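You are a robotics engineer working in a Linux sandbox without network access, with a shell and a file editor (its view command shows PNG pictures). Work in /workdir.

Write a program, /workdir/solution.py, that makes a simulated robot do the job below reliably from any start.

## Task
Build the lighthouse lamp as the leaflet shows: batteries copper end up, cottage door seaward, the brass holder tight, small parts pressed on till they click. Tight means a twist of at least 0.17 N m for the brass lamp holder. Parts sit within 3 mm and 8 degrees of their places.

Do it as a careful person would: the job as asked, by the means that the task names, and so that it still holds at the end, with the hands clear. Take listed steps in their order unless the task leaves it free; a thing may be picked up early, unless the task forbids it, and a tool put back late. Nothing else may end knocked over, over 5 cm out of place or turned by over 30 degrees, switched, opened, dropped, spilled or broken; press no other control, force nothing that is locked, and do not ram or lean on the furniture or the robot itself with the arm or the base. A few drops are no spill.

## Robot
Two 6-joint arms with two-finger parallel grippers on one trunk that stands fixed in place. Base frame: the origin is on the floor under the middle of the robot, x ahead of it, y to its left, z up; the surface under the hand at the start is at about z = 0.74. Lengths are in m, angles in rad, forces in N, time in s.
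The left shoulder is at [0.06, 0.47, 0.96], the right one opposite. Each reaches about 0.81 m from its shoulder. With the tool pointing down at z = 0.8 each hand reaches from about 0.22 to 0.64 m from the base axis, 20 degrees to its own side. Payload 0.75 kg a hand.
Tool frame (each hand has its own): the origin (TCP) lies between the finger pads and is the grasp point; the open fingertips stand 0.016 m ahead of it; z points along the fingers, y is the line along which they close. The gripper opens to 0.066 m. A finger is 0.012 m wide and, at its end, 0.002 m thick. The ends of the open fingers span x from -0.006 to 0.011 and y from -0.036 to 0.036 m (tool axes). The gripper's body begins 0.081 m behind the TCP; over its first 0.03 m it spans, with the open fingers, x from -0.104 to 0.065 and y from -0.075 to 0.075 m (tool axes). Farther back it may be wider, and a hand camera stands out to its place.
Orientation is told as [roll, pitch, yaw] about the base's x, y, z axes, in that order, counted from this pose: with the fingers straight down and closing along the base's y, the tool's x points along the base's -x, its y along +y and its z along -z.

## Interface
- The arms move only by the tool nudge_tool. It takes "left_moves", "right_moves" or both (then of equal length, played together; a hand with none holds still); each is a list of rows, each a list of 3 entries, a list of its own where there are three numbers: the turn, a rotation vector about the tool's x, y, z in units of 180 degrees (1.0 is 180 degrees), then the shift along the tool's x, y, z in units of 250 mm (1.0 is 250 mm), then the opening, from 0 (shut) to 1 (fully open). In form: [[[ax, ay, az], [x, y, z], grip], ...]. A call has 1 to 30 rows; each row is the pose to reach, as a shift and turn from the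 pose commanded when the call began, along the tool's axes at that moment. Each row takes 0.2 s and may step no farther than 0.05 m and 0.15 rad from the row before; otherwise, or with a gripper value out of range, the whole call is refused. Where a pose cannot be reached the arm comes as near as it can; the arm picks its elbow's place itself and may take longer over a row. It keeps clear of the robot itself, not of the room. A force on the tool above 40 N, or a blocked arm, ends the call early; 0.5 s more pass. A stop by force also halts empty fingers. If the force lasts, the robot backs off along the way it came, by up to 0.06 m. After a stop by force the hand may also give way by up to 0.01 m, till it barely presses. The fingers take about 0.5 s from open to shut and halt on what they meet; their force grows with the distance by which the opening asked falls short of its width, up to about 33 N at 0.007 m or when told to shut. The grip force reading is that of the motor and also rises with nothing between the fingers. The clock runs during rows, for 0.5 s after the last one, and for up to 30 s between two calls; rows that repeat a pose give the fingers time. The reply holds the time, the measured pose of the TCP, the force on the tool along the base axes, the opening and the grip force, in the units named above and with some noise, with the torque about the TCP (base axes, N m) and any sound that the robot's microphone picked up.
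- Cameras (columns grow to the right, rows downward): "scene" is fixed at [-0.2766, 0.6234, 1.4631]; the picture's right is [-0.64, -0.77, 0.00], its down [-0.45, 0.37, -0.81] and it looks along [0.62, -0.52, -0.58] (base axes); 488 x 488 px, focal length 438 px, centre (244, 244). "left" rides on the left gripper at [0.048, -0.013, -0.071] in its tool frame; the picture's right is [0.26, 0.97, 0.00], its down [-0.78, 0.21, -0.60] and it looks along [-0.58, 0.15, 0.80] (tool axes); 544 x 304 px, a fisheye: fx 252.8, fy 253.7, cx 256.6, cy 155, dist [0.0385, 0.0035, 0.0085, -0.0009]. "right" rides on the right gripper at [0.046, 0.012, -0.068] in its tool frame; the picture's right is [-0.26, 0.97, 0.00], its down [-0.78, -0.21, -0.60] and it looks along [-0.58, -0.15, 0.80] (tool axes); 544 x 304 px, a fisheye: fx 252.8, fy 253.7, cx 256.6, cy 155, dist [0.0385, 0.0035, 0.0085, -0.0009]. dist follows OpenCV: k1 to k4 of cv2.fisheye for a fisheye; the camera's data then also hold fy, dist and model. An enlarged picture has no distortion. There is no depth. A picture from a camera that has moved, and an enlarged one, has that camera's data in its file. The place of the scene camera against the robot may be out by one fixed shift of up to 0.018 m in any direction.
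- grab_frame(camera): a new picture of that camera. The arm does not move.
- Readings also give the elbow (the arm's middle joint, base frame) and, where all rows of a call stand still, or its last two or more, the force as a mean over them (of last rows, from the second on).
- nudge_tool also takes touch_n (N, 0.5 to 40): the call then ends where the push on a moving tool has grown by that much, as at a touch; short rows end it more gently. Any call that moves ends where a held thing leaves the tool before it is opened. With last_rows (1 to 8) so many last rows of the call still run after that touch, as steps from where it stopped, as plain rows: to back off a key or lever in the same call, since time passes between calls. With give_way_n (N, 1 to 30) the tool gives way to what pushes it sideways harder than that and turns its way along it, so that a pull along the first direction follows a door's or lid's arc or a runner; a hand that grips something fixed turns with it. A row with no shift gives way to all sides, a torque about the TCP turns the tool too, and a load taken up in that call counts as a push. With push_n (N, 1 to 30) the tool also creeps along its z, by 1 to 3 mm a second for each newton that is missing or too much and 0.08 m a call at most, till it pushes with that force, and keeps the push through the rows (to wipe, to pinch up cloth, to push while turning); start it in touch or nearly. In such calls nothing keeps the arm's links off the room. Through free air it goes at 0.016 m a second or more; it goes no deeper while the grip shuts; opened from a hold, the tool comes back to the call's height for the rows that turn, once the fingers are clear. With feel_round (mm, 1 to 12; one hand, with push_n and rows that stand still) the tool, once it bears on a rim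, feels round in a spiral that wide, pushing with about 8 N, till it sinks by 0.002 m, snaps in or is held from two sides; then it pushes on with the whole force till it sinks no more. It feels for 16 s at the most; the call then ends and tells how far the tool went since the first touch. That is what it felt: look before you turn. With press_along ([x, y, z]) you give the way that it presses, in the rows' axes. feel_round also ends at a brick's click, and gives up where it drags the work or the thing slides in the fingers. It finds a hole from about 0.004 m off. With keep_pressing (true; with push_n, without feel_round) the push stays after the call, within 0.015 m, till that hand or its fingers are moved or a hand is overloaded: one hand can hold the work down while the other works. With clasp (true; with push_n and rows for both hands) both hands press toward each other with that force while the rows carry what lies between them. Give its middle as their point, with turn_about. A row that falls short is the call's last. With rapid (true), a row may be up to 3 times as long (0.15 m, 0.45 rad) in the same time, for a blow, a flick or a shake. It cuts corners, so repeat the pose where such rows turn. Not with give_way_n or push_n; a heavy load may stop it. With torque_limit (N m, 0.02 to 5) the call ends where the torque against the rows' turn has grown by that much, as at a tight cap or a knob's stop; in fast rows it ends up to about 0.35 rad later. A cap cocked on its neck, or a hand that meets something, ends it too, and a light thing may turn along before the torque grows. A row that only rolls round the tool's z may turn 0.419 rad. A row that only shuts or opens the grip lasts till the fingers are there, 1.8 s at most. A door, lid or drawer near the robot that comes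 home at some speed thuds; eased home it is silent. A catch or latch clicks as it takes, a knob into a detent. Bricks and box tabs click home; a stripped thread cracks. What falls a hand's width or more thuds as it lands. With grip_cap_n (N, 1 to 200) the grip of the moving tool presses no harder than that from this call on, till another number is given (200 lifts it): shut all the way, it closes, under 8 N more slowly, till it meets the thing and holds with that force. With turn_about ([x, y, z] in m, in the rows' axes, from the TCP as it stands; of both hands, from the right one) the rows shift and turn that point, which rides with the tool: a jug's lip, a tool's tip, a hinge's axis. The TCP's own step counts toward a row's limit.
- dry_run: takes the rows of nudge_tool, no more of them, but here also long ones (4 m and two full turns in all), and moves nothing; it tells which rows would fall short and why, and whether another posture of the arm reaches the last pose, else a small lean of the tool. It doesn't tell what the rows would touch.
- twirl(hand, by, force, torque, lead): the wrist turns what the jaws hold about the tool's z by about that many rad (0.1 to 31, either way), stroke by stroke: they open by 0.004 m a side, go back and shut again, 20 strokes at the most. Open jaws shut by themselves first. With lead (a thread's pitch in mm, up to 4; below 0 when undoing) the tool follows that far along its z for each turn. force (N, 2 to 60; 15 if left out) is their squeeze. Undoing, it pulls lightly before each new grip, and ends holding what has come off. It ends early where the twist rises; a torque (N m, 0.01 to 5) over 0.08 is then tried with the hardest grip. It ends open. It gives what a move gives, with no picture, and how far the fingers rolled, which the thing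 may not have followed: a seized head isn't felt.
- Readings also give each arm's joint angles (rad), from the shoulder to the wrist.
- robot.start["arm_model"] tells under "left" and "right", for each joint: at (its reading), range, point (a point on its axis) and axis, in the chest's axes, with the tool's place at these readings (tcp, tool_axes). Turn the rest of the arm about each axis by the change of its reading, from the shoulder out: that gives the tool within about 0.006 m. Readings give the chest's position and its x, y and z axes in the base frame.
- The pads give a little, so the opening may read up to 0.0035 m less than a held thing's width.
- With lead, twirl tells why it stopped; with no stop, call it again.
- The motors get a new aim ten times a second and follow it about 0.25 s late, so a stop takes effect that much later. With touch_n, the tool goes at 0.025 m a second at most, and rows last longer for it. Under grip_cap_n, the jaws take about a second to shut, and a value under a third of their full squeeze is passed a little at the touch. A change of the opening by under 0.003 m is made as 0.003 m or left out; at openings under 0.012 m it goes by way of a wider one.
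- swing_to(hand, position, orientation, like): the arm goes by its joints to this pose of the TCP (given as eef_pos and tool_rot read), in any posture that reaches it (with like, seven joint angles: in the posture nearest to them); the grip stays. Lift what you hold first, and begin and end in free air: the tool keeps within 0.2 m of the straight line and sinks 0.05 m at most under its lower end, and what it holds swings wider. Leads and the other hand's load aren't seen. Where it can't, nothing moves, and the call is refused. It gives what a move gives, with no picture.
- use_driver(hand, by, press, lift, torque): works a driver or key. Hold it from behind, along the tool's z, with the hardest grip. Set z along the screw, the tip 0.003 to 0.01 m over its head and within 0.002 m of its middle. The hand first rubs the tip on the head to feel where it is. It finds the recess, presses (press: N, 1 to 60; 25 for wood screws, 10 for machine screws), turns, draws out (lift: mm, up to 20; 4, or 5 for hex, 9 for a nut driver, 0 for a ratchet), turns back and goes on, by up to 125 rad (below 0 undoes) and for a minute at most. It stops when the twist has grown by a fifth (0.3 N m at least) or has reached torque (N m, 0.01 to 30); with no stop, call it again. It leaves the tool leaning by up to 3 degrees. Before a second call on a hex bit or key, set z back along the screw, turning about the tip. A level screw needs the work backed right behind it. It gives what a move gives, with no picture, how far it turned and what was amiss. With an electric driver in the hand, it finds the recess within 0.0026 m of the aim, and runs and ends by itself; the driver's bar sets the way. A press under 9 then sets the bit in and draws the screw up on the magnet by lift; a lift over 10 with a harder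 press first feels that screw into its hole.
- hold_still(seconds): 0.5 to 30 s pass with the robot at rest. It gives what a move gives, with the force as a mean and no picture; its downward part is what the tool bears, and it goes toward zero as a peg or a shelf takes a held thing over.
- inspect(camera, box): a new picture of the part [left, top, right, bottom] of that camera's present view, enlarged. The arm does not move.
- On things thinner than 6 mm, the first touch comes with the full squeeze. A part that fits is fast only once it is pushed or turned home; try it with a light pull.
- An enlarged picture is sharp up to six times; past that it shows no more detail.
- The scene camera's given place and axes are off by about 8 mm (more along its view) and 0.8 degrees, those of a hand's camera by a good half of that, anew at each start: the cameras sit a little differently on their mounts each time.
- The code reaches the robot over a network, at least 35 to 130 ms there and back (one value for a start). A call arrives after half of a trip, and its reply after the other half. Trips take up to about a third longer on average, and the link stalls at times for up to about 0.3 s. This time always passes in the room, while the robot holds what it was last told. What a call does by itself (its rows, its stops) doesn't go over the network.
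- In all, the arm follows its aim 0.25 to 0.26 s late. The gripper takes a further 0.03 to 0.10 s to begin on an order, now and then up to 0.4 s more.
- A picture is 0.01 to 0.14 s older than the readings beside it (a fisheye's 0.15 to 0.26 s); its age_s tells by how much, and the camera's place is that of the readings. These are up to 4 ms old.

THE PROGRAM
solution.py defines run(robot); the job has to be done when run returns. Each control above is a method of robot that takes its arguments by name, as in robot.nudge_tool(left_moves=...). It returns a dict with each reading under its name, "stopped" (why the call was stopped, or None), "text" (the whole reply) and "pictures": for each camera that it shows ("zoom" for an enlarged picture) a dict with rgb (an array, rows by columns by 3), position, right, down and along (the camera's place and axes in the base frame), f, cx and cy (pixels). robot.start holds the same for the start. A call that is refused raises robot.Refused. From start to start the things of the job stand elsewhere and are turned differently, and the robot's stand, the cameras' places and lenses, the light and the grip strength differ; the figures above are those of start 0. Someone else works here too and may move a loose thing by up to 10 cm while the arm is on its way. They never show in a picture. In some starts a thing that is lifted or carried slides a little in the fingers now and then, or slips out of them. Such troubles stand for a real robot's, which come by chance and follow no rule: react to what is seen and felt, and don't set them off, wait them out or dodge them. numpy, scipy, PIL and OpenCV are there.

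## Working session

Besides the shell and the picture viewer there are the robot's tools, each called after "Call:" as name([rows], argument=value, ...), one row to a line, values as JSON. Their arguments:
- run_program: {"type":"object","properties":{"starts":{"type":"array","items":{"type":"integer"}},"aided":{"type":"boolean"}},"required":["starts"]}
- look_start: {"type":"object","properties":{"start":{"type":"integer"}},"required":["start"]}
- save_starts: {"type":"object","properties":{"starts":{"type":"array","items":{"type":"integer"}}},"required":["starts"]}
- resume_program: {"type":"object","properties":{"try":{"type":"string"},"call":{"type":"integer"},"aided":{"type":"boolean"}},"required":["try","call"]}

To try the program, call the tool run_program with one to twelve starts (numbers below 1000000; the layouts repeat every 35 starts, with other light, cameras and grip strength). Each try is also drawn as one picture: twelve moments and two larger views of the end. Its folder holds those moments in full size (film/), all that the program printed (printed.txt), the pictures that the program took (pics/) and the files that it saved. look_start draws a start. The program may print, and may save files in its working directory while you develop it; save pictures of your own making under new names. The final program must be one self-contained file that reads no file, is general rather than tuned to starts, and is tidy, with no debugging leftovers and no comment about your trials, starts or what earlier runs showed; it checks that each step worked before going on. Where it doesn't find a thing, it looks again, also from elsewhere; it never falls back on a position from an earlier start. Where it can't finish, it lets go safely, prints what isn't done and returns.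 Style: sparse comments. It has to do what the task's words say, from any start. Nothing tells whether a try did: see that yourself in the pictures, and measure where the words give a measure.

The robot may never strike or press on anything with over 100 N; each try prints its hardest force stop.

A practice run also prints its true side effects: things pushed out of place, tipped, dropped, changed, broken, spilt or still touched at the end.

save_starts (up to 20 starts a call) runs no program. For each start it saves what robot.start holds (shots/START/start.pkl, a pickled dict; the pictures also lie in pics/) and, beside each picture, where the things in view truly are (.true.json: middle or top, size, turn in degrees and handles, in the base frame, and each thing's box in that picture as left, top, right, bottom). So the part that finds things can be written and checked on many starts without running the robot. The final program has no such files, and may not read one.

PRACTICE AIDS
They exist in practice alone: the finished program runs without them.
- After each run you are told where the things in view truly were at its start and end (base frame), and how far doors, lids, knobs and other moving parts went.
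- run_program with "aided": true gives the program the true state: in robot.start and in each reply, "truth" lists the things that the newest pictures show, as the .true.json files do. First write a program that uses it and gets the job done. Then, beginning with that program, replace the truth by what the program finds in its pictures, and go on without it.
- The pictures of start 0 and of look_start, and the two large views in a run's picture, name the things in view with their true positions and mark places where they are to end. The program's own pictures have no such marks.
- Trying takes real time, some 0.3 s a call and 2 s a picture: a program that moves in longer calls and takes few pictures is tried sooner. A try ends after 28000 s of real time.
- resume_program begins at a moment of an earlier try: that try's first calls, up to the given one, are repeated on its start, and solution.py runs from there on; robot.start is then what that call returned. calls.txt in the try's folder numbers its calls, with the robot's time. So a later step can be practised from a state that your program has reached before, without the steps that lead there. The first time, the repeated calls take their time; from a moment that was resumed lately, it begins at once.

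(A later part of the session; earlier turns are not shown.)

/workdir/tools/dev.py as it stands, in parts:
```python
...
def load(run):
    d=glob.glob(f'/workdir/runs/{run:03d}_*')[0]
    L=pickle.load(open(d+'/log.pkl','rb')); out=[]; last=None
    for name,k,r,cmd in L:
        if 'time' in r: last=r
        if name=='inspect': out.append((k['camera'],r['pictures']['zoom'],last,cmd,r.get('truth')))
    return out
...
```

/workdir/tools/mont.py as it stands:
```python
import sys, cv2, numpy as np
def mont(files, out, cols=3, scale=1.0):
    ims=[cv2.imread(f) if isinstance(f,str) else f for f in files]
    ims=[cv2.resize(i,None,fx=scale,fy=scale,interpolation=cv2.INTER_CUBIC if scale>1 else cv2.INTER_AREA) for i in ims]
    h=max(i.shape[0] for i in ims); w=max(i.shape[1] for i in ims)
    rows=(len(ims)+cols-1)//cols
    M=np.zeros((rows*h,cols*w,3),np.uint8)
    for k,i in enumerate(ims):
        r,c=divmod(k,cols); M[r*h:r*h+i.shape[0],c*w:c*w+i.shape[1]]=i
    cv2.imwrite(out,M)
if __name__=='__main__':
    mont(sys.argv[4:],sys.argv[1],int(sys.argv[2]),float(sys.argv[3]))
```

```bash
cd /workdir; ls; ls src tools exp runs; wc -l src/*.py tools/*.py; cat src/a_geo.py src/b_mesh.py
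```

```text
exp
pics
runs
shots
solution.py
src
start0
tools
v
exp:
base1.pkl
base1.py
base2.pkl
base2.py
base3.pkl
base3.py
chk.py
err1.py
err2.py
obs7.pkl
parts1.py
parts2.py
parts3.py

runs:
003_start1
004_start1
005_start1
006_start1
007_start1
008_start1

src:
a_geo.py
b_mesh.py
d_view.py

tools:
__pycache__
cam.py
dev.py
mont.py
xlib.py
   91 src/a_geo.py
   85 src/b_mesh.py
  108 src/d_view.py
   24 tools/cam.py
   63 tools/dev.py
   12 tools/mont.py
   76 tools/xlib.py
  459 total
"""Builds the lighthouse lamp of the leaflet with two soft arms, guided by their hand cameras."""
import math

import cv2
import numpy as np
from scipy.optimize import least_squares
from scipy.spatial.transform import Rotation

TABLE = 0.74
UP = np.array([0.0, 0.0, 1.0])
DOWN_TOOL = np.diag([-1.0, 1.0, -1.0])
HANDS = ("left", "right")
OTHER = {"left": "right", "right": "left"}
MM = 0.001


# ---------------------------------------------------------------- geometry

def norm(v):
    return float(np.linalg.norm(v))


def unit(v):
    return np.asarray(v, float) / max(norm(v), 1e-12)


def wrap(a):
    return (a + math.pi) % (2 * math.pi) - math.pi


def rot(v):
    return cv2.Rodrigues(np.asarray(v, float))[0]


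def rotvec(R):
    return Rotation.from_matrix(R).as_rotvec()


def rot_y(a):
    c, s = math.cos(a), math.sin(a)
    return np.array([[c, 0, s], [0, 1, 0], [-s, 0, c]])


def rot_z(a):
    c, s = math.cos(a), math.sin(a)
    return np.array([[c, -s, 0], [s, c, 0], [0, 0, 1]])


def angle(a, b):
    return math.acos(np.clip(unit(a) @ unit(b), -1, 1))


def turn_onto(a, b):
    """The shortest turn that takes direction a to direction b."""
    return rot(unit(np.cross(a, b)) * angle(a, b))


def pose(p=(0, 0, 0), R=None):
    T = np.eye(4)
    T[:3, 3] = p
    if R is not None:
        T[:3, :3] = R
    return T


def inv(T):
    return pose(-T[:3, :3].T @ T[:3, 3], T[:3, :3].T)


def apply(T, P):
    return np.asarray(P, float) @ T[:3, :3].T + T[:3, 3]


def shifted(T, d):
    return pose(T[:3, 3] + d, T[:3, :3])


def moved(T, step):
    """T shifted by step[:3] and turned about its own origin by step[3:]."""
    return pose(T[:3, 3] + step[:3], rot(step[3:]) @ T[:3, :3])


def gap(A, B):
    """The step that takes pose B to pose A."""
    return np.concatenate([A[:3, 3] - B[:3, 3], rotvec(A[:3, :3] @ B[:3, :3].T)])


def yaw_of(T):
    return math.atan2(T[1, 0], T[0, 0])


# ---------------------------------------------------------------- meshes

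class Mesh:
    """Closed shells made of rings of points, and lines painted on them."""

    def __init__(self):
        self.V, self.F, self.paint = np.zeros((0, 3)), np.zeros((0, 3), int), []
        self.lines = np.zeros((0, 3, 3))

    def loft(self, rings, paints):
        """Rings run anticlockwise seen from +z and follow the outside upward."""
        n, first = len(rings[0]), len(self.V)
        paints = [paints] * len(rings) if isinstance(paints, str) else paints
        self.V = np.vstack([self.V, *rings])
        i, j = np.arange(n), (np.arange(n) + 1) % n
        for k in range(len(rings) - 1):
            a, b = first + k * n, first + (k + 1) * n
            self.F = np.vstack([self.F, np.c_[a + i, a + j, b + j], np.c_[a + i, b + j, b + i]])
            self.paint += [paints[k]] * (2 * n)
        return self

    def lathe(self, profile, paints, at=(0, 0), n=32):
        """The profile is r, z, r, z, ... in mm."""
        t = np.arange(n) * 2 * math.pi / n
        return self.loft([np.c_[at[0] + r * np.cos(t), at[1] + r * np.sin(t), np.full(n, z)] * MM
                          for r, z in np.reshape(profile, (-1, 2))], paints)

    def block(self, profile, paints, at=(0, 0)):
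        """The profile is half length, half width, z, ... in mm."""
        return self.loft([np.array([[at[0] + a * i, at[1] + b * j, z] for i, j in ((1, -1), (1, 1), (-1, 1), (-1, -1))]) * MM
                          for a, b, z in np.reshape(profile, (-1, 3))], paints)

    def line(self, points, normal=UP):
        P = np.asarray(points, float) * MM
        self.lines = np.vstack([self.lines, np.stack([P[:-1], P[1:], np.broadcast_to(normal, P[1:].shape)], 1)])
        return self

    def done(self, crease=0.6):
        self.V, index = np.unique(np.round(self.V, 6) + 0.0, axis=0, return_inverse=True)
        F = index.ravel()[self.F]
        N = np.cross(self.V[F[:, 1]] - self.V[F[:, 0]], self.V[F[:, 2]] - self.V[F[:, 0]])
        keep = np.linalg.norm(N, axis=1) > 1e-12
        self.F, self.paint = F[keep], np.array(self.paint)[keep]
        self.N = N[keep] / np.linalg.norm(N[keep], axis=1)[:, None]
        owner = {(int(f[k]), int(f[(k + 1) % 3])): i for i, f in enumerate(self.F) for k in range(3)}
        E = np.array([(a, b, i, owner[b, a]) for (a, b), i in owner.items() if a < b and (b, a) in owner])
        bend = np.sum(self.N[E[:, 2]] * self.N[E[:, 3]], axis=1)
        painted = self.paint[E[:, 2]] != self.paint[E[:, 3]]
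        keep = (bend < 0.99999) | painted
        self.E, self.sharp = E[keep], ((bend < math.cos(crease)) | painted)[keep]
        self.middle = (self.V.min(0) + self.V.max(0)) / 2
        self.radius = np.linalg.norm(self.V - self.middle, axis=1).max()
        return self

    def facing(self, eye):
        return np.sum(self.N * (eye - self.V[self.F[:, 0]]), axis=1) > 0

    def edges(self, eye):
        """Ends of the edges that show from the eye, with 1 for outlines and paint and less for creases."""
        front = self.facing(eye)
        a, b = front[self.E[:, 2]], front[self.E[:, 3]]
        keep = (a != b) | (a & self.sharp)
        E = self.E[keep]
        weight = np.where((a != b)[keep] | (self.paint[E[:, 2]] != self.paint[E[:, 3]]), 1.0, 0.4)
        L = self.lines[np.sum(self.lines[:, 2] * (eye - self.lines[:, 0]), axis=1) > 0]
        return (np.vstack([self.V[E[:, 0]], L[:, 0]]), np.vstack([self.V[E[:, 1]], L[:, 1]]),
                np.concatenate([weight, np.ones(len(L))]))

    def cast(self, eye, rays):
        """For each ray the multiple of it at which it first meets the mesh, and that face."""
        depth, face = np.full(len(rays), np.inf), np.zeros(len(rays), int)
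        to = self.middle - eye
        near = np.flatnonzero(np.linalg.norm(np.cross(rays, to), axis=1) < self.radius * np.linalg.norm(rays, axis=1))
        front = np.flatnonzero(self.facing(eye))
        if len(near) and len(front):
            a, b, c = (self.V[self.F[front, k]] - eye for k in range(3))
            D = rays[near]
            i, j = np.nonzero((D @ np.cross(a, b).T <= 0) & (D @ np.cross(b, c).T <= 0) & (D @ np.cross(c, a).T <= 0))
            N = self.N[front[j]]
            t = np.sum(N * a[j], axis=1) / np.minimum(np.sum(N * D[i], axis=1), -1e-12)
            order = np.argsort(-t)
            depth[near[i[order]]], face[near[i[order]]] = t[order], front[j[order]]
        return depth, face
```

```bash
cd /workdir; cat src/d_view.py tools/dev.py tools/xlib.py
```

```text
# ---------------------------------------------------------------- pictures

class View:
    """An undistorted picture with the camera's pose T, and the things that may hide others."""

    def __init__(self, picture, T=None):
        self.rgb, self.f = picture["rgb"], picture["f"]
        self.c = np.array([picture["cx"], picture["cy"]]) - 0.5
        self.T, self.blockers = camera_pose(picture) if T is None else T, []
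        smooth = cv2.GaussianBlur(self.rgb.astype(np.float32), (0, 0), 0.8)
        self.tones = smooth @ np.float32([[0.33, 1.0, 0.5], [0.34, -1.0, 0.5], [0.33, 0.0, -1.0]])

    def pixel(self, P):
        v = apply(inv(self.T), P)
        return self.c + self.f * v[..., :2] / np.maximum(v[..., 2:], 1e-3)

    def ray(self, u):
        d = (np.asarray(u, float) - self.c) / self.f
        return np.concatenate([d, np.ones(d.shape[:-1] + (1,))], -1) @ self.T[:3, :3].T

    def on_level(self, u, z):
        d = self.ray(u)
        return self.T[:3, 3] + d * (z - self.T[2, 3]) / np.minimum(d[..., 2:], -1e-3)

    def inside(self, u, margin=3):
        return np.all((u > margin) & (u < np.array(self.rgb.shape[1::-1]) - 1 - margin), axis=-1)

    def hidden(self, P, things, slack=0.0008):
        eye, out = self.T[:3, 3], np.zeros(len(P), bool)
        for mesh, T in things:
            rays = (P - eye) @ T[:3, :3]
            out |= mesh.cast(apply(inv(T), eye), rays)[0] < 1 - slack / np.linalg.norm(rays, axis=1)
        return out

    def outline(self, mesh, T, count=400):
        """Points, directions and weights along the mesh's visible edges, in its own frame."""
        A, B, weight = mesh.edges(apply(inv(T), self.T[:3, 3]))
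        length = np.minimum(np.linalg.norm(self.pixel(apply(T, A)) - self.pixel(apply(T, B)), axis=1), 1500)
        ends = np.cumsum(length)
        at = np.arange(1, ends[-1], max(2.5, ends[-1] / (2.5 * count)))
        k = np.searchsorted(ends, at)
        P = B[k] + (A[k] - B[k]) * ((ends[k] - at) / length[k])[:, None]
        keep = np.flatnonzero(self.inside(self.pixel(apply(T, P))))
        keep = keep[~self.hidden(apply(T, P[keep]), [(mesh, T)] + self.blockers)]
        return P[keep], (B - A)[k[keep]], weight[k[keep]]

    def sample(self, image, u):
        u = u.astype(np.float32)
        return cv2.remap(image, u[..., 0], u[..., 1], cv2.INTER_LINEAR, borderMode=cv2.BORDER_REPLICATE)

    def find_edges(self, u, n, reach):
        """Offsets and strengths of the four clearest edges along each normal."""
        s = np.arange(-int(reach) - 3, int(reach) + 4)
        along = n[:, ::-1] * (1, -1)
        line = sum(self.sample(self.tones, (u + k * along)[:, None] + s[None, :, None] * n[:, None]) for k in (-1.5, 0, 1.5))
        g = np.linalg.norm(line[:, 2:] - line[:, :-2], axis=2) / 3
        a, b, c = g[:, :-2], g[:, 1:-1], g[:, 2:]
        height = np.where((b > a) & (b >= c), b, 0) / (line[:, 2:-2, 0] / 3 + 25)
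        offset = s[2:-2] + 0.5 * (a - c) / np.minimum(a - 2 * b + c, -1e-6)
        best = np.argsort(-height, axis=1)[:, :4]
        return np.take_along_axis(offset, best, 1), np.take_along_axis(height, best, 1)

    def edge_rows(self, mesh, T, reach, count=400):
        """Linear equations for a step of T from the edges found near the outline."""
        P, D, weight = self.outline(mesh, T, count)
        if len(P) < 8:
            return np.zeros((0, 6)), np.zeros((0, 4)), np.zeros((0, 4)), np.zeros(0)
        W = apply(T, P)
        u = self.pixel(W)
        t = self.pixel(apply(T, P + D * 1e-3)) - u
        n = t[:, ::-1] * (1, -1) / np.maximum(np.linalg.norm(t, axis=1), 1e-12)[:, None]
        offset, height = self.find_edges(u, n, reach)
        v = apply(inv(self.T), W)
        g = (np.c_[n, -np.sum(n * v[:, :2], axis=1) / v[:, 2]] * (self.f / v[:, 2:])) @ self.T[:3, :3].T
        return np.c_[g, np.cross(W - T[:3, 3], g)], offset, height, weight


def camera_pose(picture):
    u, _, v = np.linalg.svd(np.array([picture["right"], picture["down"], picture["along"]], float).T)
    return pose(picture["position"], u @ v)


class Fit:
    """A pose fitted to a picture's edges; score is the share of the outline that lies on an edge."""

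    def __init__(self, view, mesh, T, spread, reaches=(12, 6, 3), start=None, axes=None, count=400):
        B = np.kron(np.eye(2), np.eye(3) if axes is None else axes)
        prior = B @ np.diag(1 / np.square(spread)) @ B.T
        self.T, self.score, self.count, self.info = T if start is None else start, 0.0, 0, np.zeros((6, 6))
        for reach in reaches:
            J, offset, height, weight = view.edge_rows(mesh, self.T, reach, count)
            if not len(J):
                self.score = 0.0
                return
            trust = np.clip(height / 0.04 - 0.4, 0, 1) * np.sqrt(height / np.maximum(height.max(1), 1e-6)[:, None])
            step, off = np.zeros(6), gap(self.T, T)
            for sigma in np.maximum(reach * np.array([0.6, 0.45, 0.33, 0.25, 0.2, 0.2]), 0.7):
                like = trust * np.exp(-0.5 * ((offset - (J @ step)[:, None]) / sigma) ** 2)
                total = like.sum(1)
                aim = (like * offset).sum(1) / np.maximum(total, 1e-9)
                w = weight * total / (total + 0.15) / (sigma ** 2 * max(1.0, len(J) / 150))
                self.info = (J.T * w) @ J
                step = np.linalg.solve(self.info + prior, (J.T * w) @ aim - prior @ off)
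            self.T = moved(self.T, step)
            hit = ((np.abs(offset - (J @ step)[:, None]) < 1.5) & (trust > 0.3)).any(1)
            self.score, self.count = float(hit @ weight / weight.sum()), int(hit.sum())


"""loads the sources as one namespace, plus drawing helpers"""
import glob, pickle, sys
for _f in sorted(glob.glob('/workdir/src/*.py')): exec(compile(open(_f).read(),_f,'exec'))
from mont import mont
np.set_printoptions(suppress=True,precision=4,linewidth=160)
def draw(view,things,scale=2,col=(0,255,255),crop=None):
    im=cv2.resize(view.rgb[...,::-1],None,fx=scale,fy=scale,interpolation=cv2.INTER_CUBIC)
    U=[]
    for mesh,T in things:
        P,_,w=view.outline(mesh,T,1500); u=(view.pixel(apply(T,P))+.5)*scale-.5; U.append(u)
        for a,k in zip(u,w): cv2.circle(im,tuple(int(v*16) for v in a),10,col if k==1 else (255,0,255),-1,cv2.LINE_AA,4)
    if crop is not None:
        U=np.vstack(U); a=np.maximum(U.min(0)-crop,0).astype(int); b=(U.max(0)+crop).astype(int); im=im[a[1]:b[1],a[0]:b[0]]
    return im
def load(run):
    d=glob.glob(f'/workdir/runs/{run:03d}_*')[0]
    L=pickle.load(open(d+'/log.pkl','rb')); out=[]; last=None
    for name,k,r,cmd in L:
        if 'time' in r: last=r
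        if name=='inspect': out.append((k['camera'],r['pictures']['zoom'],last,cmd,r.get('truth')))
    return out
def rect(view,T,x0,x1,y0,y1,z,res=0.0003):
    xs=np.arange(x1,x0,-res); ys=np.arange(y1,y0,-res)
    P=np.stack(np.broadcast_arrays(xs[:,None],ys[None,:],z),-1); u=view.pixel(apply(T,P)).astype(np.float32)
    return cv2.remap(view.rgb,u[...,0],u[...,1],cv2.INTER_CUBIC)
def shape_fit(build,p,free,views,Ts,spread=(.03,)*3+(.1,)*3,reaches=(6,4,3,3),T0=None,verbose=True,groups=None,psig=5.0):
    """joint fit of shape parameters (mm) and one pose for each view (or group); build(p) gives a mesh that is not done()"""
    from scipy.spatial import cKDTree
    p=dict(p); Ts=list(Ts); T0=list(Ts) if T0 is None else T0; p0=dict(p)
    raw=lambda m: np.vstack([m.V,m.lines[:,0],m.lines[:,1]])
    groups=list(range(len(views))) if groups is None else groups
    for reach in reaches:
        m=build(p); V=raw(m); dV=np.stack([(raw(build({**p,k:p[k]+.01}))-V)/.01 for k in free],-1); tree=cKDTree(V); m.done(getattr(m,'crease',0.6))
        data=[]
        for v,T in zip(views,Ts):
            A,B,wt=m.edges(apply(inv(T),v.T[:3,3]))
            L=np.minimum(np.linalg.norm(v.pixel(apply(T,A))-v.pixel(apply(T,B)),axis=1),1500); ends=np.cumsum(L)
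            at=np.arange(1,ends[-1],2.5); k=np.searchsorted(ends,at); fr=((ends[k]-at)/L[k])[:,None]
            P=B[k]+(A[k]-B[k])*fr; keep=np.flatnonzero(v.inside(v.pixel(apply(T,P))))
            keep=keep[~v.hidden(apply(T,P[keep]),[(m,T)]+v.blockers)]; k,fr,P=k[keep],fr[keep],P[keep]
            if len(P)<8: data.append(None); continue
            dP=dV[tree.query(B[k])[1]]*(1-fr[...,None])+dV[tree.query(A[k])[1]]*fr[...,None]
            W=apply(T,P); u=v.pixel(W); t=v.pixel(apply(T,P+(B-A)[k]*1e-3))-u; n=t[:,::-1]*(1,-1)/np.linalg.norm(t,axis=1)[:,None]
            off,hei=v.find_edges(u,n,reach); c=apply(inv(v.T),W)
            g=(np.c_[n,-np.sum(n*c[:,:2],axis=1)/c[:,2]]*(v.f/c[:,2:]))@v.T[:3,:3].T
            data.append((np.c_[g,np.cross(W-T[:3,3],g)],np.einsum('ni,nik->nk',g@T[:3,:3],dP),off,np.clip(hei/.04-.4,0,1)*np.sqrt(hei/np.maximum(hei.max(1),1e-6)[:,None]),wt[k]))
        G=sorted(set(groups)); nf=len(free); x=np.zeros(nf+6*len(G)); Pr=np.diag(1/np.square(spread))
        for sig in np.maximum(reach*np.array([.6,.45,.33,.25,.2,.2]),.7):
            H=np.zeros((len(x),len(x))); b=np.zeros(len(x)); H[:nf,:nf]+=np.eye(nf)/psig**2; b[:nf]-=np.array([p[k]-p0[k] for k in free])/psig**2; rs=[]
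            for gi,gname in enumerate(G):
                i=groups.index(gname); s=slice(nf+6*gi,nf+6*gi+6); H[s,s]+=Pr; b[s]-=Pr@gap(Ts[i],T0[i])
            for d,gname in zip(data,groups):
                if d is None: continue
                gi=G.index(gname); idx=np.r_[np.arange(nf),nf+6*gi+np.arange(6)]; J=np.c_[d[1],d[0]]
                like=d[3]*np.exp(-.5*((d[2]-(J@x[idx])[:,None])/sig)**2); tot=like.sum(1); aim=(like*d[2]).sum(1)/np.maximum(tot,1e-9)
                w=d[4]*tot/(tot+.15)/sig**2; H[np.ix_(idx,idx)]+=(J.T*w)@J; b[idx]+=(J.T*w)@aim; rs.append(np.sqrt(w@(aim-J@x[idx])**2/max(w.sum(),1e-9)))
            x=np.linalg.solve(H,b)
        for k,dx in zip(free,x): p[k]+=dx
        Ts=[moved(T,x[nf+6*G.index(g):][:6]) for T,g in zip(Ts,groups)]
    if verbose:
        sd=np.sqrt(np.diag(np.linalg.inv(H)))
        print('rms',round(np.mean(rs),3),' '.join(f'{k}={p[k]:.2f}'+(f'(±{s:.1f})' if s>.15 else '') for k,s in zip(free,sd)))
    return p,Ts
"""development helper: simple motion + logging"""
import numpy as np, pickle, math
from scipy.spatial.transform import Rotation as Ro
R0=np.diag([-1.,1,-1])
def rv(v): return Ro.from_rotvec(np.asarray(v,float)).as_matrix()
def lg(R): return Ro.from_matrix(R).as_rotvec()
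def rpy2R(a): return Ro.from_euler('xyz',a).as_matrix()@R0
def R2rpy(R): return Ro.from_matrix(R@R0).as_euler('xyz')
def Rz(a): return rv([0,0,a])
def Ry(a): return rv([0,a,0])
def Rx(a): return rv([a,0,0])
class X:
    def __init__(s,robot):
        s.r=robot; s.last=robot.start; s.log=[('start',{},robot.start,{})]
        s.cmd={h:s.pose(h) for h in ('left','right')}; s.g={'left':1.,'right':1.}
    def call(s,name,**k):
        r=getattr(s.r,name)(**k)
        if 'time' in r: s.last=r
        s.log.append((name,k,r,dict(s.cmd)))
        return r
    def pose(s,h): return np.array(s.last[h+'_eef_pos']),rpy2R(s.last[h+'_tool_rot'])
    def swing(s,h,p,R,**k):
        s.cmd[h]=(np.array(p,float),R)
        return s.call('swing_to',hand=h,position=list(map(float,p)),orientation=list(map(float,R2rpy(R))),**k)
    def rows(s,h,poses,**k):
        r=None
        while poses:
            ch,poses=poses[:30],poses[30:]
            p0,Ra=s.cmd[h]
            rows=[[(lg(Ra.T@R)/np.pi).tolist(),(Ra.T@(p-p0)/0.25).tolist(),float(g)] for p,R,g in ch]
            s.cmd[h]=(np.array(ch[-1][0]),ch[-1][1]); s.g[h]=ch[-1][2]
            r=s.call('nudge_tool',**{h+'_moves':rows},**k)
            if r['stopped']:
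                s.cmd[h]=s.pose(h); break
        return r
    def line(s,h,p,R=None,g=None,step=0.04,astep=0.13,hold=0):
        p0,Ra=s.cmd[h]; R=Ra if R is None else R; g=s.g[h] if g is None else g
        p=np.array(p,float); w=lg(Ra.T@R)
        n=max(1,math.ceil(np.linalg.norm(p-p0)/step),math.ceil(np.linalg.norm(w)/astep))
        return [(p0+(p-p0)*i/n,Ra@rv(w*i/n),g) for i in range(1,n+1)]+[(p,R,g)]*hold
    def move(s,h,p,R=None,g=None,step=0.04,astep=0.13,hold=0,**k):
        return s.rows(h,s.line(h,p,R,g,step,astep,hold),**k)
    def grip(s,h,g,**k): return s.move(h,s.cmd[h][0],g=g,hold=1,**k)
    def zoom(s,cam,box): return s.call('inspect',camera=cam,box=[float(b) for b in box])['pictures']['zoom']
    def zoom_at(s,cam,P,rad):
        c=s.r.start['pictures'][cam]; A=np.array([c['right'],c['down'],c['along']]).T; o=np.array(c['position'])
        if cam!='scene':
            p0=np.array(s.r.start[cam+'_eef_pos']); Ra=rpy2R(s.r.start[cam+'_tool_rot']); p,R=s.pose(cam)
            A=R@Ra.T@A; o=p+R@Ra.T@(o-p0)
        v=A.T@(np.array(P)-o); d=np.linalg.norm(v)
        if cam=='scene': u=np.array([c['cx'],c['cy']])+c['f']*v[:2]/v[2]; W,H=488,488
        else:
            th=math.acos(v[2]/d); u=np.array([c['cx'],c['cy']])+c['f']*th*(1+.0385*th*th)*v[:2]/np.linalg.norm(v[:2]); W,H=544,304
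        r=c['f']*rad/d
        b=[np.clip(u[0]-r,0,W-8),np.clip(u[1]-r,0,H-8),np.clip(u[0]+r,8,W),np.clip(u[1]+r,8,H)]
        return s.zoom(cam,b)
    def save(s): pickle.dump(s.log,open('log.pkl','wb'))
SH={'left':np.array([0.06,0.47,0.96]),'right':np.array([0.06,-0.47,0.96])}
LO=np.array([-3.05,-1.815,0.035,-3.05,-1.83,-3.05]); HI=np.array([3.05,1.2217,3.1,3.05,2.199,3.05])
SG={'left':np.array([-1,1,1,-1,1,-1.]),'right':np.ones(6)}
def fk(h,q):
    A=Rz(q[0]); B=A@Ry(q[1]); C=B@Ry(q[2]); R=C@Rz(q[3])@Ry(q[4])@Rz(q[5])
    return SH[h]+B@[0.06,0,0.3]+C@[0,0,0.3]+R@[0,0,0.1997],R
def ik(h,p,R):
    w=p-R[:,2]*0.1997-SH[h]; r=math.hypot(w[0],w[1]); d=np.linalg.norm(w); a=math.hypot(.06,.3); b=.3
    if d>a+b-0.004: return None
    q0=math.atan2(w[1],w[0]); up=math.atan2(r,w[2])-math.acos((a*a+d*d-b*b)/(2*a*d)); q1=up-math.atan2(.06,.3)
    q2=math.pi-math.acos((a*a+b*b-d*d)/(2*a*b))+math.atan2(.06,.3)
    M=(Rz(q0)@Ry(q1+q2)).T@R
    q=np.array([q0,q1,q2,math.atan2(M[1,2],M[0,2]),math.acos(M[2,2]),math.atan2(M[2,1],-M[2,0])])
    return q if (q>LO+.03).all() and (q<HI-.03).all() else None
def joints(r,h): return np.array(r[h+'_joint angles'])[[0,1,3,4,5,6]]*SG[h]
OFF1={'left':np.array([-29.6,7.,-2.4,78.1,-32.,-1.8])*1e-3,'right':np.array([-22.3,12.3,-4.6,26.,21.3,34.5])*1e-3}
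def to_read(h,p,R):
    q=ik(h,np.array(p,float),R)
    return None if q is None else fk(h,q-OFF1[h])
```

```bash
cd /workdir; ls shots/1 shots/1/pics runs/008_start1 | head -40; cat shots/1/pics/000_scene.true.json | head -c 2500; cat exp/base3.py | head -60
```

```text
runs/008_start1:
calls.txt
film
film.png
log.pkl
names.pkl
pics
printed.txt
solution.py

shots/1:
pics
start.pkl

shots/1/pics:
000_left.json
000_left.png
000_left.true.json
000_right.json
000_right.png
000_right.true.json
000_scene.json
000_scene.png
000_scene.true.json
{"time_s": 0.0, "things": [{"name": "tower ring", "centre": [0.583, 0.261, 0.754], "size": [0.059, 0.059, 0.028], "yaw": -14.0, "tilt": 0, "foot_top_z": [0.74, 0.768], "box": [155, 199, 189, 231]}, {"name": "tower ring", "centre": [0.236, 0.201, 0.754], "size": [0.055, 0.055, 0.028], "yaw": -34.0, "tilt": 0, "foot_top_z": [0.74, 0.768], "box": [355, 260, 391, 295]}, {"name": "tower ring", "centre": [0.499, 0.581, 0.754], "size": [0.051, 0.051, 0.028], "yaw": -4.0, "tilt": 0, "foot_top_z": [0.74, 0.768], "box": [49, 350, 89, 390]}, {"name": "tower ring", "centre": [0.327, 0.309, 0.754], "size": [0.047, 0.047, 0.028], "yaw": 2.0, "tilt": 0, "foot_top_z": [0.74, 0.768], "box": [270, 281, 301, 313]}, {"name": "tower ring", "centre": [0.398, 0.54, 0.754], "size": [0.043, 0.043, 0.028], "yaw": 44.0, "tilt": 0, "foot_top_z": [0.74, 0.768], "box": [132, 367, 165, 403]}, {"name": "night light battery", "centre": [0.228, -0.027, 0.765], "size": [0.014, 0.014, 0.05], "yaw": -49.0, "tilt": 0, "foot_top_z": [0.74, 0.79], "box": [429, 180, 443, 207]}, {"name": "night light battery", "centre": [0.481, -0.005, 0.765], "size": [0.014, 0.014, 0.05], "yaw": -42.0, "tilt": 0, "foot_top_z": [0.74, 0.79], "box": [298, 139, 307, 164]}, {"name": "night light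 battery", "centre": [0.323, -0.021, 0.765], "size": [0.014, 0.014, 0.05], "yaw": -134.0, "tilt": 0, "foot_top_z": [0.74, 0.79], "box": [378, 163, 390, 189]}, {"name": "lighthouse gallery", "centre": [0.309, 0.521, 0.749], "size": [0.056, 0.056, 0.019], "yaw": 133.0, "tilt": 0, "foot_top_z": [0.74, 0.759], "box": [189, 385, 233, 429]}, {"name": "lantern glass", "centre": [0.549, 0.442, 0.767], "size": [0.042, 0.042, 0.054], "yaw": 35.0, "tilt": 0, "foot_top_z": [0.74, 0.794], "box": [94, 258, 128, 304]}, {"name": "lantern dome", "centre": [0.355, 0.395, 0.759], "size": [0.05, 0.05, 0.038], "yaw": -51.0, "tilt": 0, "foot_top_z": [0.74, 0.778], "box": [220, 310, 255, 342]}, {"name": "toy cottage", "centre": [0.313, -0.096, 0.769], "size": [0.078, 0.05, 0.059], "yaw": -102.0, "tilt": 0, "foot_top_z": [0.74, 0.799], "box": [380, 128, 433, 183]}, {"name": "cottage roof", "centre": [0.415, -0.207, 0.758], "size": [0.086, 0.056, 0.037], "yaw": 4.0, "tilt": 0, "foot_top_z": [0.74, 0.777], "box": [354, 105, 405, 134]}, {"name": "brass lamp holder", "centre": [0.517, 0.239, 0.751], "size": [0.024, 0.023, 0.022], "yaw": -80.0, "tilt": 0, "foot_top_z": [0.74, 0.762], "box": [203, 212, 217, 230]}, {"name": "night light bulb", "centre": [0.import sys; sys.path.insert(0,'/workdir/tools')
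from dev import *
import base2
def base(p):
    g=type('g',(),p); m=base2.base(p); y=np.linspace(-101,101,61)
    m.line(np.c_[g.c1+g.s1*np.sin(y*2*np.pi/70)+g.k1*np.cos(y*2*np.pi/70),y,y*0+g.h])
    m.line(np.c_[g.c2+g.s2*np.sin(y*2*np.pi/52.5)+g.k2*np.cos(y*2*np.pi/52.5),y,y*0+g.h])
    return m
if __name__=='__main__':
    D=load(7); p,Ts=pickle.load(open('/workdir/exp/base2.pkl','rb')); V=[View(d[1]) for d in D]
    for k in ('h','hs','h1','h2','rh','bh','ph','z0'): p[k]+=3
    Ts=[T@pose([0,0,-.003]) for T in Ts]
    p.update(c1=-21.5,s1=-1.8,k1=0,c2=-28.7,s2=0,k2=-1.5,ry=56,p2y=-50)
    free=[k for k in p if k not in ('ry','p2y','h','hb')]
    p,Ts=shape_fit(base,p,free,V,Ts,reaches=(6,4,3,3,3))
    pickle.dump((p,Ts),open('/workdir/exp/base3.pkl','wb'))
```

View /workdir/start0/pics/000_scene.png

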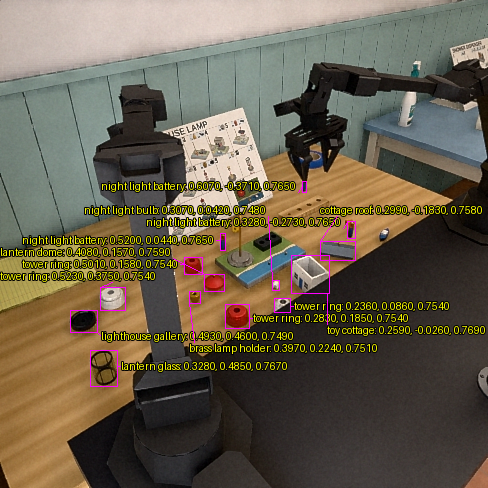

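```bash
cd /workdir; cat runs/008_start1/solution.py; cat tools/mont.py; python3 - <<'E'
import sys; sys.path.insert(0,'tools')
from dev import *
D=load(8); N=pickle.load(open('runs/008_start1/names.pkl','rb'))
print(len(D),len(N))
print([(i,n,D[i][0],round(D[i][1]['f'])) for i,n in enumerate(N) if 'finger' in str(n)])
E
```

```text
import sys; sys.path.insert(0,'/workdir/tools')
from xlib import *
def run(robot):
    x=X(robot); rng=np.random.default_rng(0); names=[]
    x.swing('right',[0.25,-0.4,1.05],R0)
    parts={'left':[('ring59',.583,.261,.754,.04),('ring55',.236,.201,.754,.04),('ring51',.499,.581,.754,.04),('ring47',.327,.309,.754,.035),('ring43',.398,.54,.754,.035),('gallery',.309,.521,.749,.04),('glass',.549,.442,.767,.045),('dome',.355,.395,.759,.04),('holder',.517,.239,.751,.022),('finial',.512,.101,.747,.022),('boat',.58,.128,.75,.04)],
     'right':[('battery',.228,-.027,.765,.035),('cottage',.313,-.096,.769,.065),('roof',.415,-.207,.758,.06),('bulb',.538,-.004,.748,.025),('chimney',.43,-.027,.747,.03),('buoy',.293,-.243,.748,.03),('jig',.508,-.12,.75,.12)]}
    for h in ('left','right'):
        s=1 if h=='left' else -1
        x.swing(h,[0.3,0.25*s,1.02],R0)
        for g in (1,.7,.4,.2,0):
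            x.move(h,x.cmd[h][0],g=g,hold=5); x.zoom(h,[136,34,376,274]); names.append('finger')
        x.grip(h,1)
        for name,*B,rad in parts[h]:
            B=np.array(B); got=[]
            for k in range(6000):
                yaw=rng.uniform(-2.2,2.2)-0.3*s; t=rng.normal(0,0.4,2)
                R=rv([t[0],t[1],0])@Rz(yaw)@R0
                a=rng.uniform(0.4,0.62); d=rng.uniform(0.17,0.22)+max(0,rad-.04)*1.3
                v=R@np.array([-math.sin(a),.14*s,math.cos(a)]); v/=np.linalg.norm(v)
                p=B-v*d-R@[0.048,-0.013*s,-0.071]
                body=np.array([p+R@[a_,b_,c_] for a_ in (-.104,.08) for b_ in (-.075,.075) for c_ in (-.08,-.11)]+[p+R@[0,b_,.016] for b_ in (-.036,.036)])
                if body[:,2].min()<.825 or body[:,0].max()>.63: continue
                if body[:,2].min()<.92 and np.hypot(*(body.mean(0)[:2]-[.432,.206]))<.17 or np.hypot(*(p[:2]-[.432,.206]))<.09: continue
                pr=to_read(h,p,R)
                if pr is None: continue
                q=ik(h,*pr); up=pr[0].copy(); up[2]=.97
                if q is None or ik(h,up,pr[1]) is None or q[4]<0.3 or abs(q[3])>1.3 or abs(q[5])>2.8: continue
                got.append((v,pr,up))
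                if len(got)>150: break
            if not got: print('none',name); continue
            sel=[min(got,key=lambda g:-g[0][2])]
            while len(sel)<4: sel.append(max(got,key=lambda g:min(np.linalg.norm(g[0]-a[0]) for a in sel)))
            for v,pr,up in sel:
                c=x.cmd[h][0].copy(); c[2]=max(c[2],.97); x.move(h,c)
                try: x.swing(h,up+[0,0,.0],pr[1],like=list(map(float,np.insert(ik(h,up,pr[1])*SG[h],2,0))))
                except robot.Refused as e: print(e); continue
                r=x.move(h,*pr,hold=2)
                if r['stopped']: print(r['stopped'])
                q=joints(r,h); pt,Rt=fk(h,q+OFF1[h]); p,R=x.pose(h)
                x.zoom_at(h,p+R@Rt.T@(B-pt),rad*1.25); names.append(name)
        c=x.cmd[h][0].copy(); c[2]=max(c[2],.97); x.move(h,c)
        x.swing(h,[0.25,0.45*s,1.05],R0)
    x.swing('left',[0.3,0.08,1.0],R0)
    for k,(p,R) in enumerate([([.3,-.06,1.0],Rz(1.57)@Ry(-.9)@R0),([.22,-.06,1.0],Rz(1.0)@Ry(-.9)@R0)]):
        x.swing('right',p,R)
        for g in (1,.4,0):
            x.move('left',x.cmd['left'][0],g=g,hold=5); x.zoom_at('right',[.3,.08,1.04],.09); names.append('otherfinger')
    x.zoom_at('scene',[.3,.08,1.08],.15); names.append('scene')
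    x.save(); pickle.dump(names,open('names.pkl','wb'))
import sys, cv2, numpy as np
def mont(files, out, cols=3, scale=1.0):
    ims=[cv2.imread(f) if isinstance(f,str) else f for f in files]
    ims=[cv2.resize(i,None,fx=scale,fy=scale,interpolation=cv2.INTER_CUBIC if scale>1 else cv2.INTER_AREA) for i in ims]
    h=max(i.shape[0] for i in ims); w=max(i.shape[1] for i in ims)
    rows=(len(ims)+cols-1)//cols
    M=np.zeros((rows*h,cols*w,3),np.uint8)
    for k,i in enumerate(ims):
        r,c=divmod(k,cols); M[r*h:r*h+i.shape[0],c*w:c*w+i.shape[1]]=i
    cv2.imwrite(out,M)
if __name__=='__main__':
    mont(sys.argv[4:],sys.argv[1],int(sys.argv[2]),float(sys.argv[3]))
77 77
[(0, 'finger', 'left', 496), (1, 'finger', 'left', 496), (2, 'finger', 'left', 496), (3, 'finger', 'left', 496), (4, 'finger', 'left', 496), (37, 'finger', 'right', 496), (38, 'finger', 'right', 496), (39, 'finger', 'right', 496), (40, 'finger', 'right', 496), (41, 'finger', 'right', 496), (70, 'otherfinger', 'right', 590), (71, 'otherfinger', 'right', 588), (72, 'otherfinger', 'right', 587), (73, 'otherfinger', 'right', 630), (74, 'otherfinger', 'right', 631), (75, 'otherfinger', 'right', 632)]
```

```bash
cd /workdir; python3 - <<'E'
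import sys; sys.path.insert(0,'tools')
from dev import *
D=load(8)
g=lambda i:(255*(D[i][1]['rgb'][...,::-1]/255.)**.6).astype(np.uint8)
mont([g(i) for i in (0,2,4,37,39,41)],'v/f1.png',3,1.0)
mont([g(i) for i in (70,71,72,73,74,75)],'v/f2.png',3,1.0)
for i in (0,1,2,3,4,37,38,39,40,41): print(D[i][2][D[i][0]+'_gripper_width'],end=' ')
E
```

```text
0.066 0.046 0.026 0.013 0.0 0.066 0.046 0.026 0.013 0.0 
```

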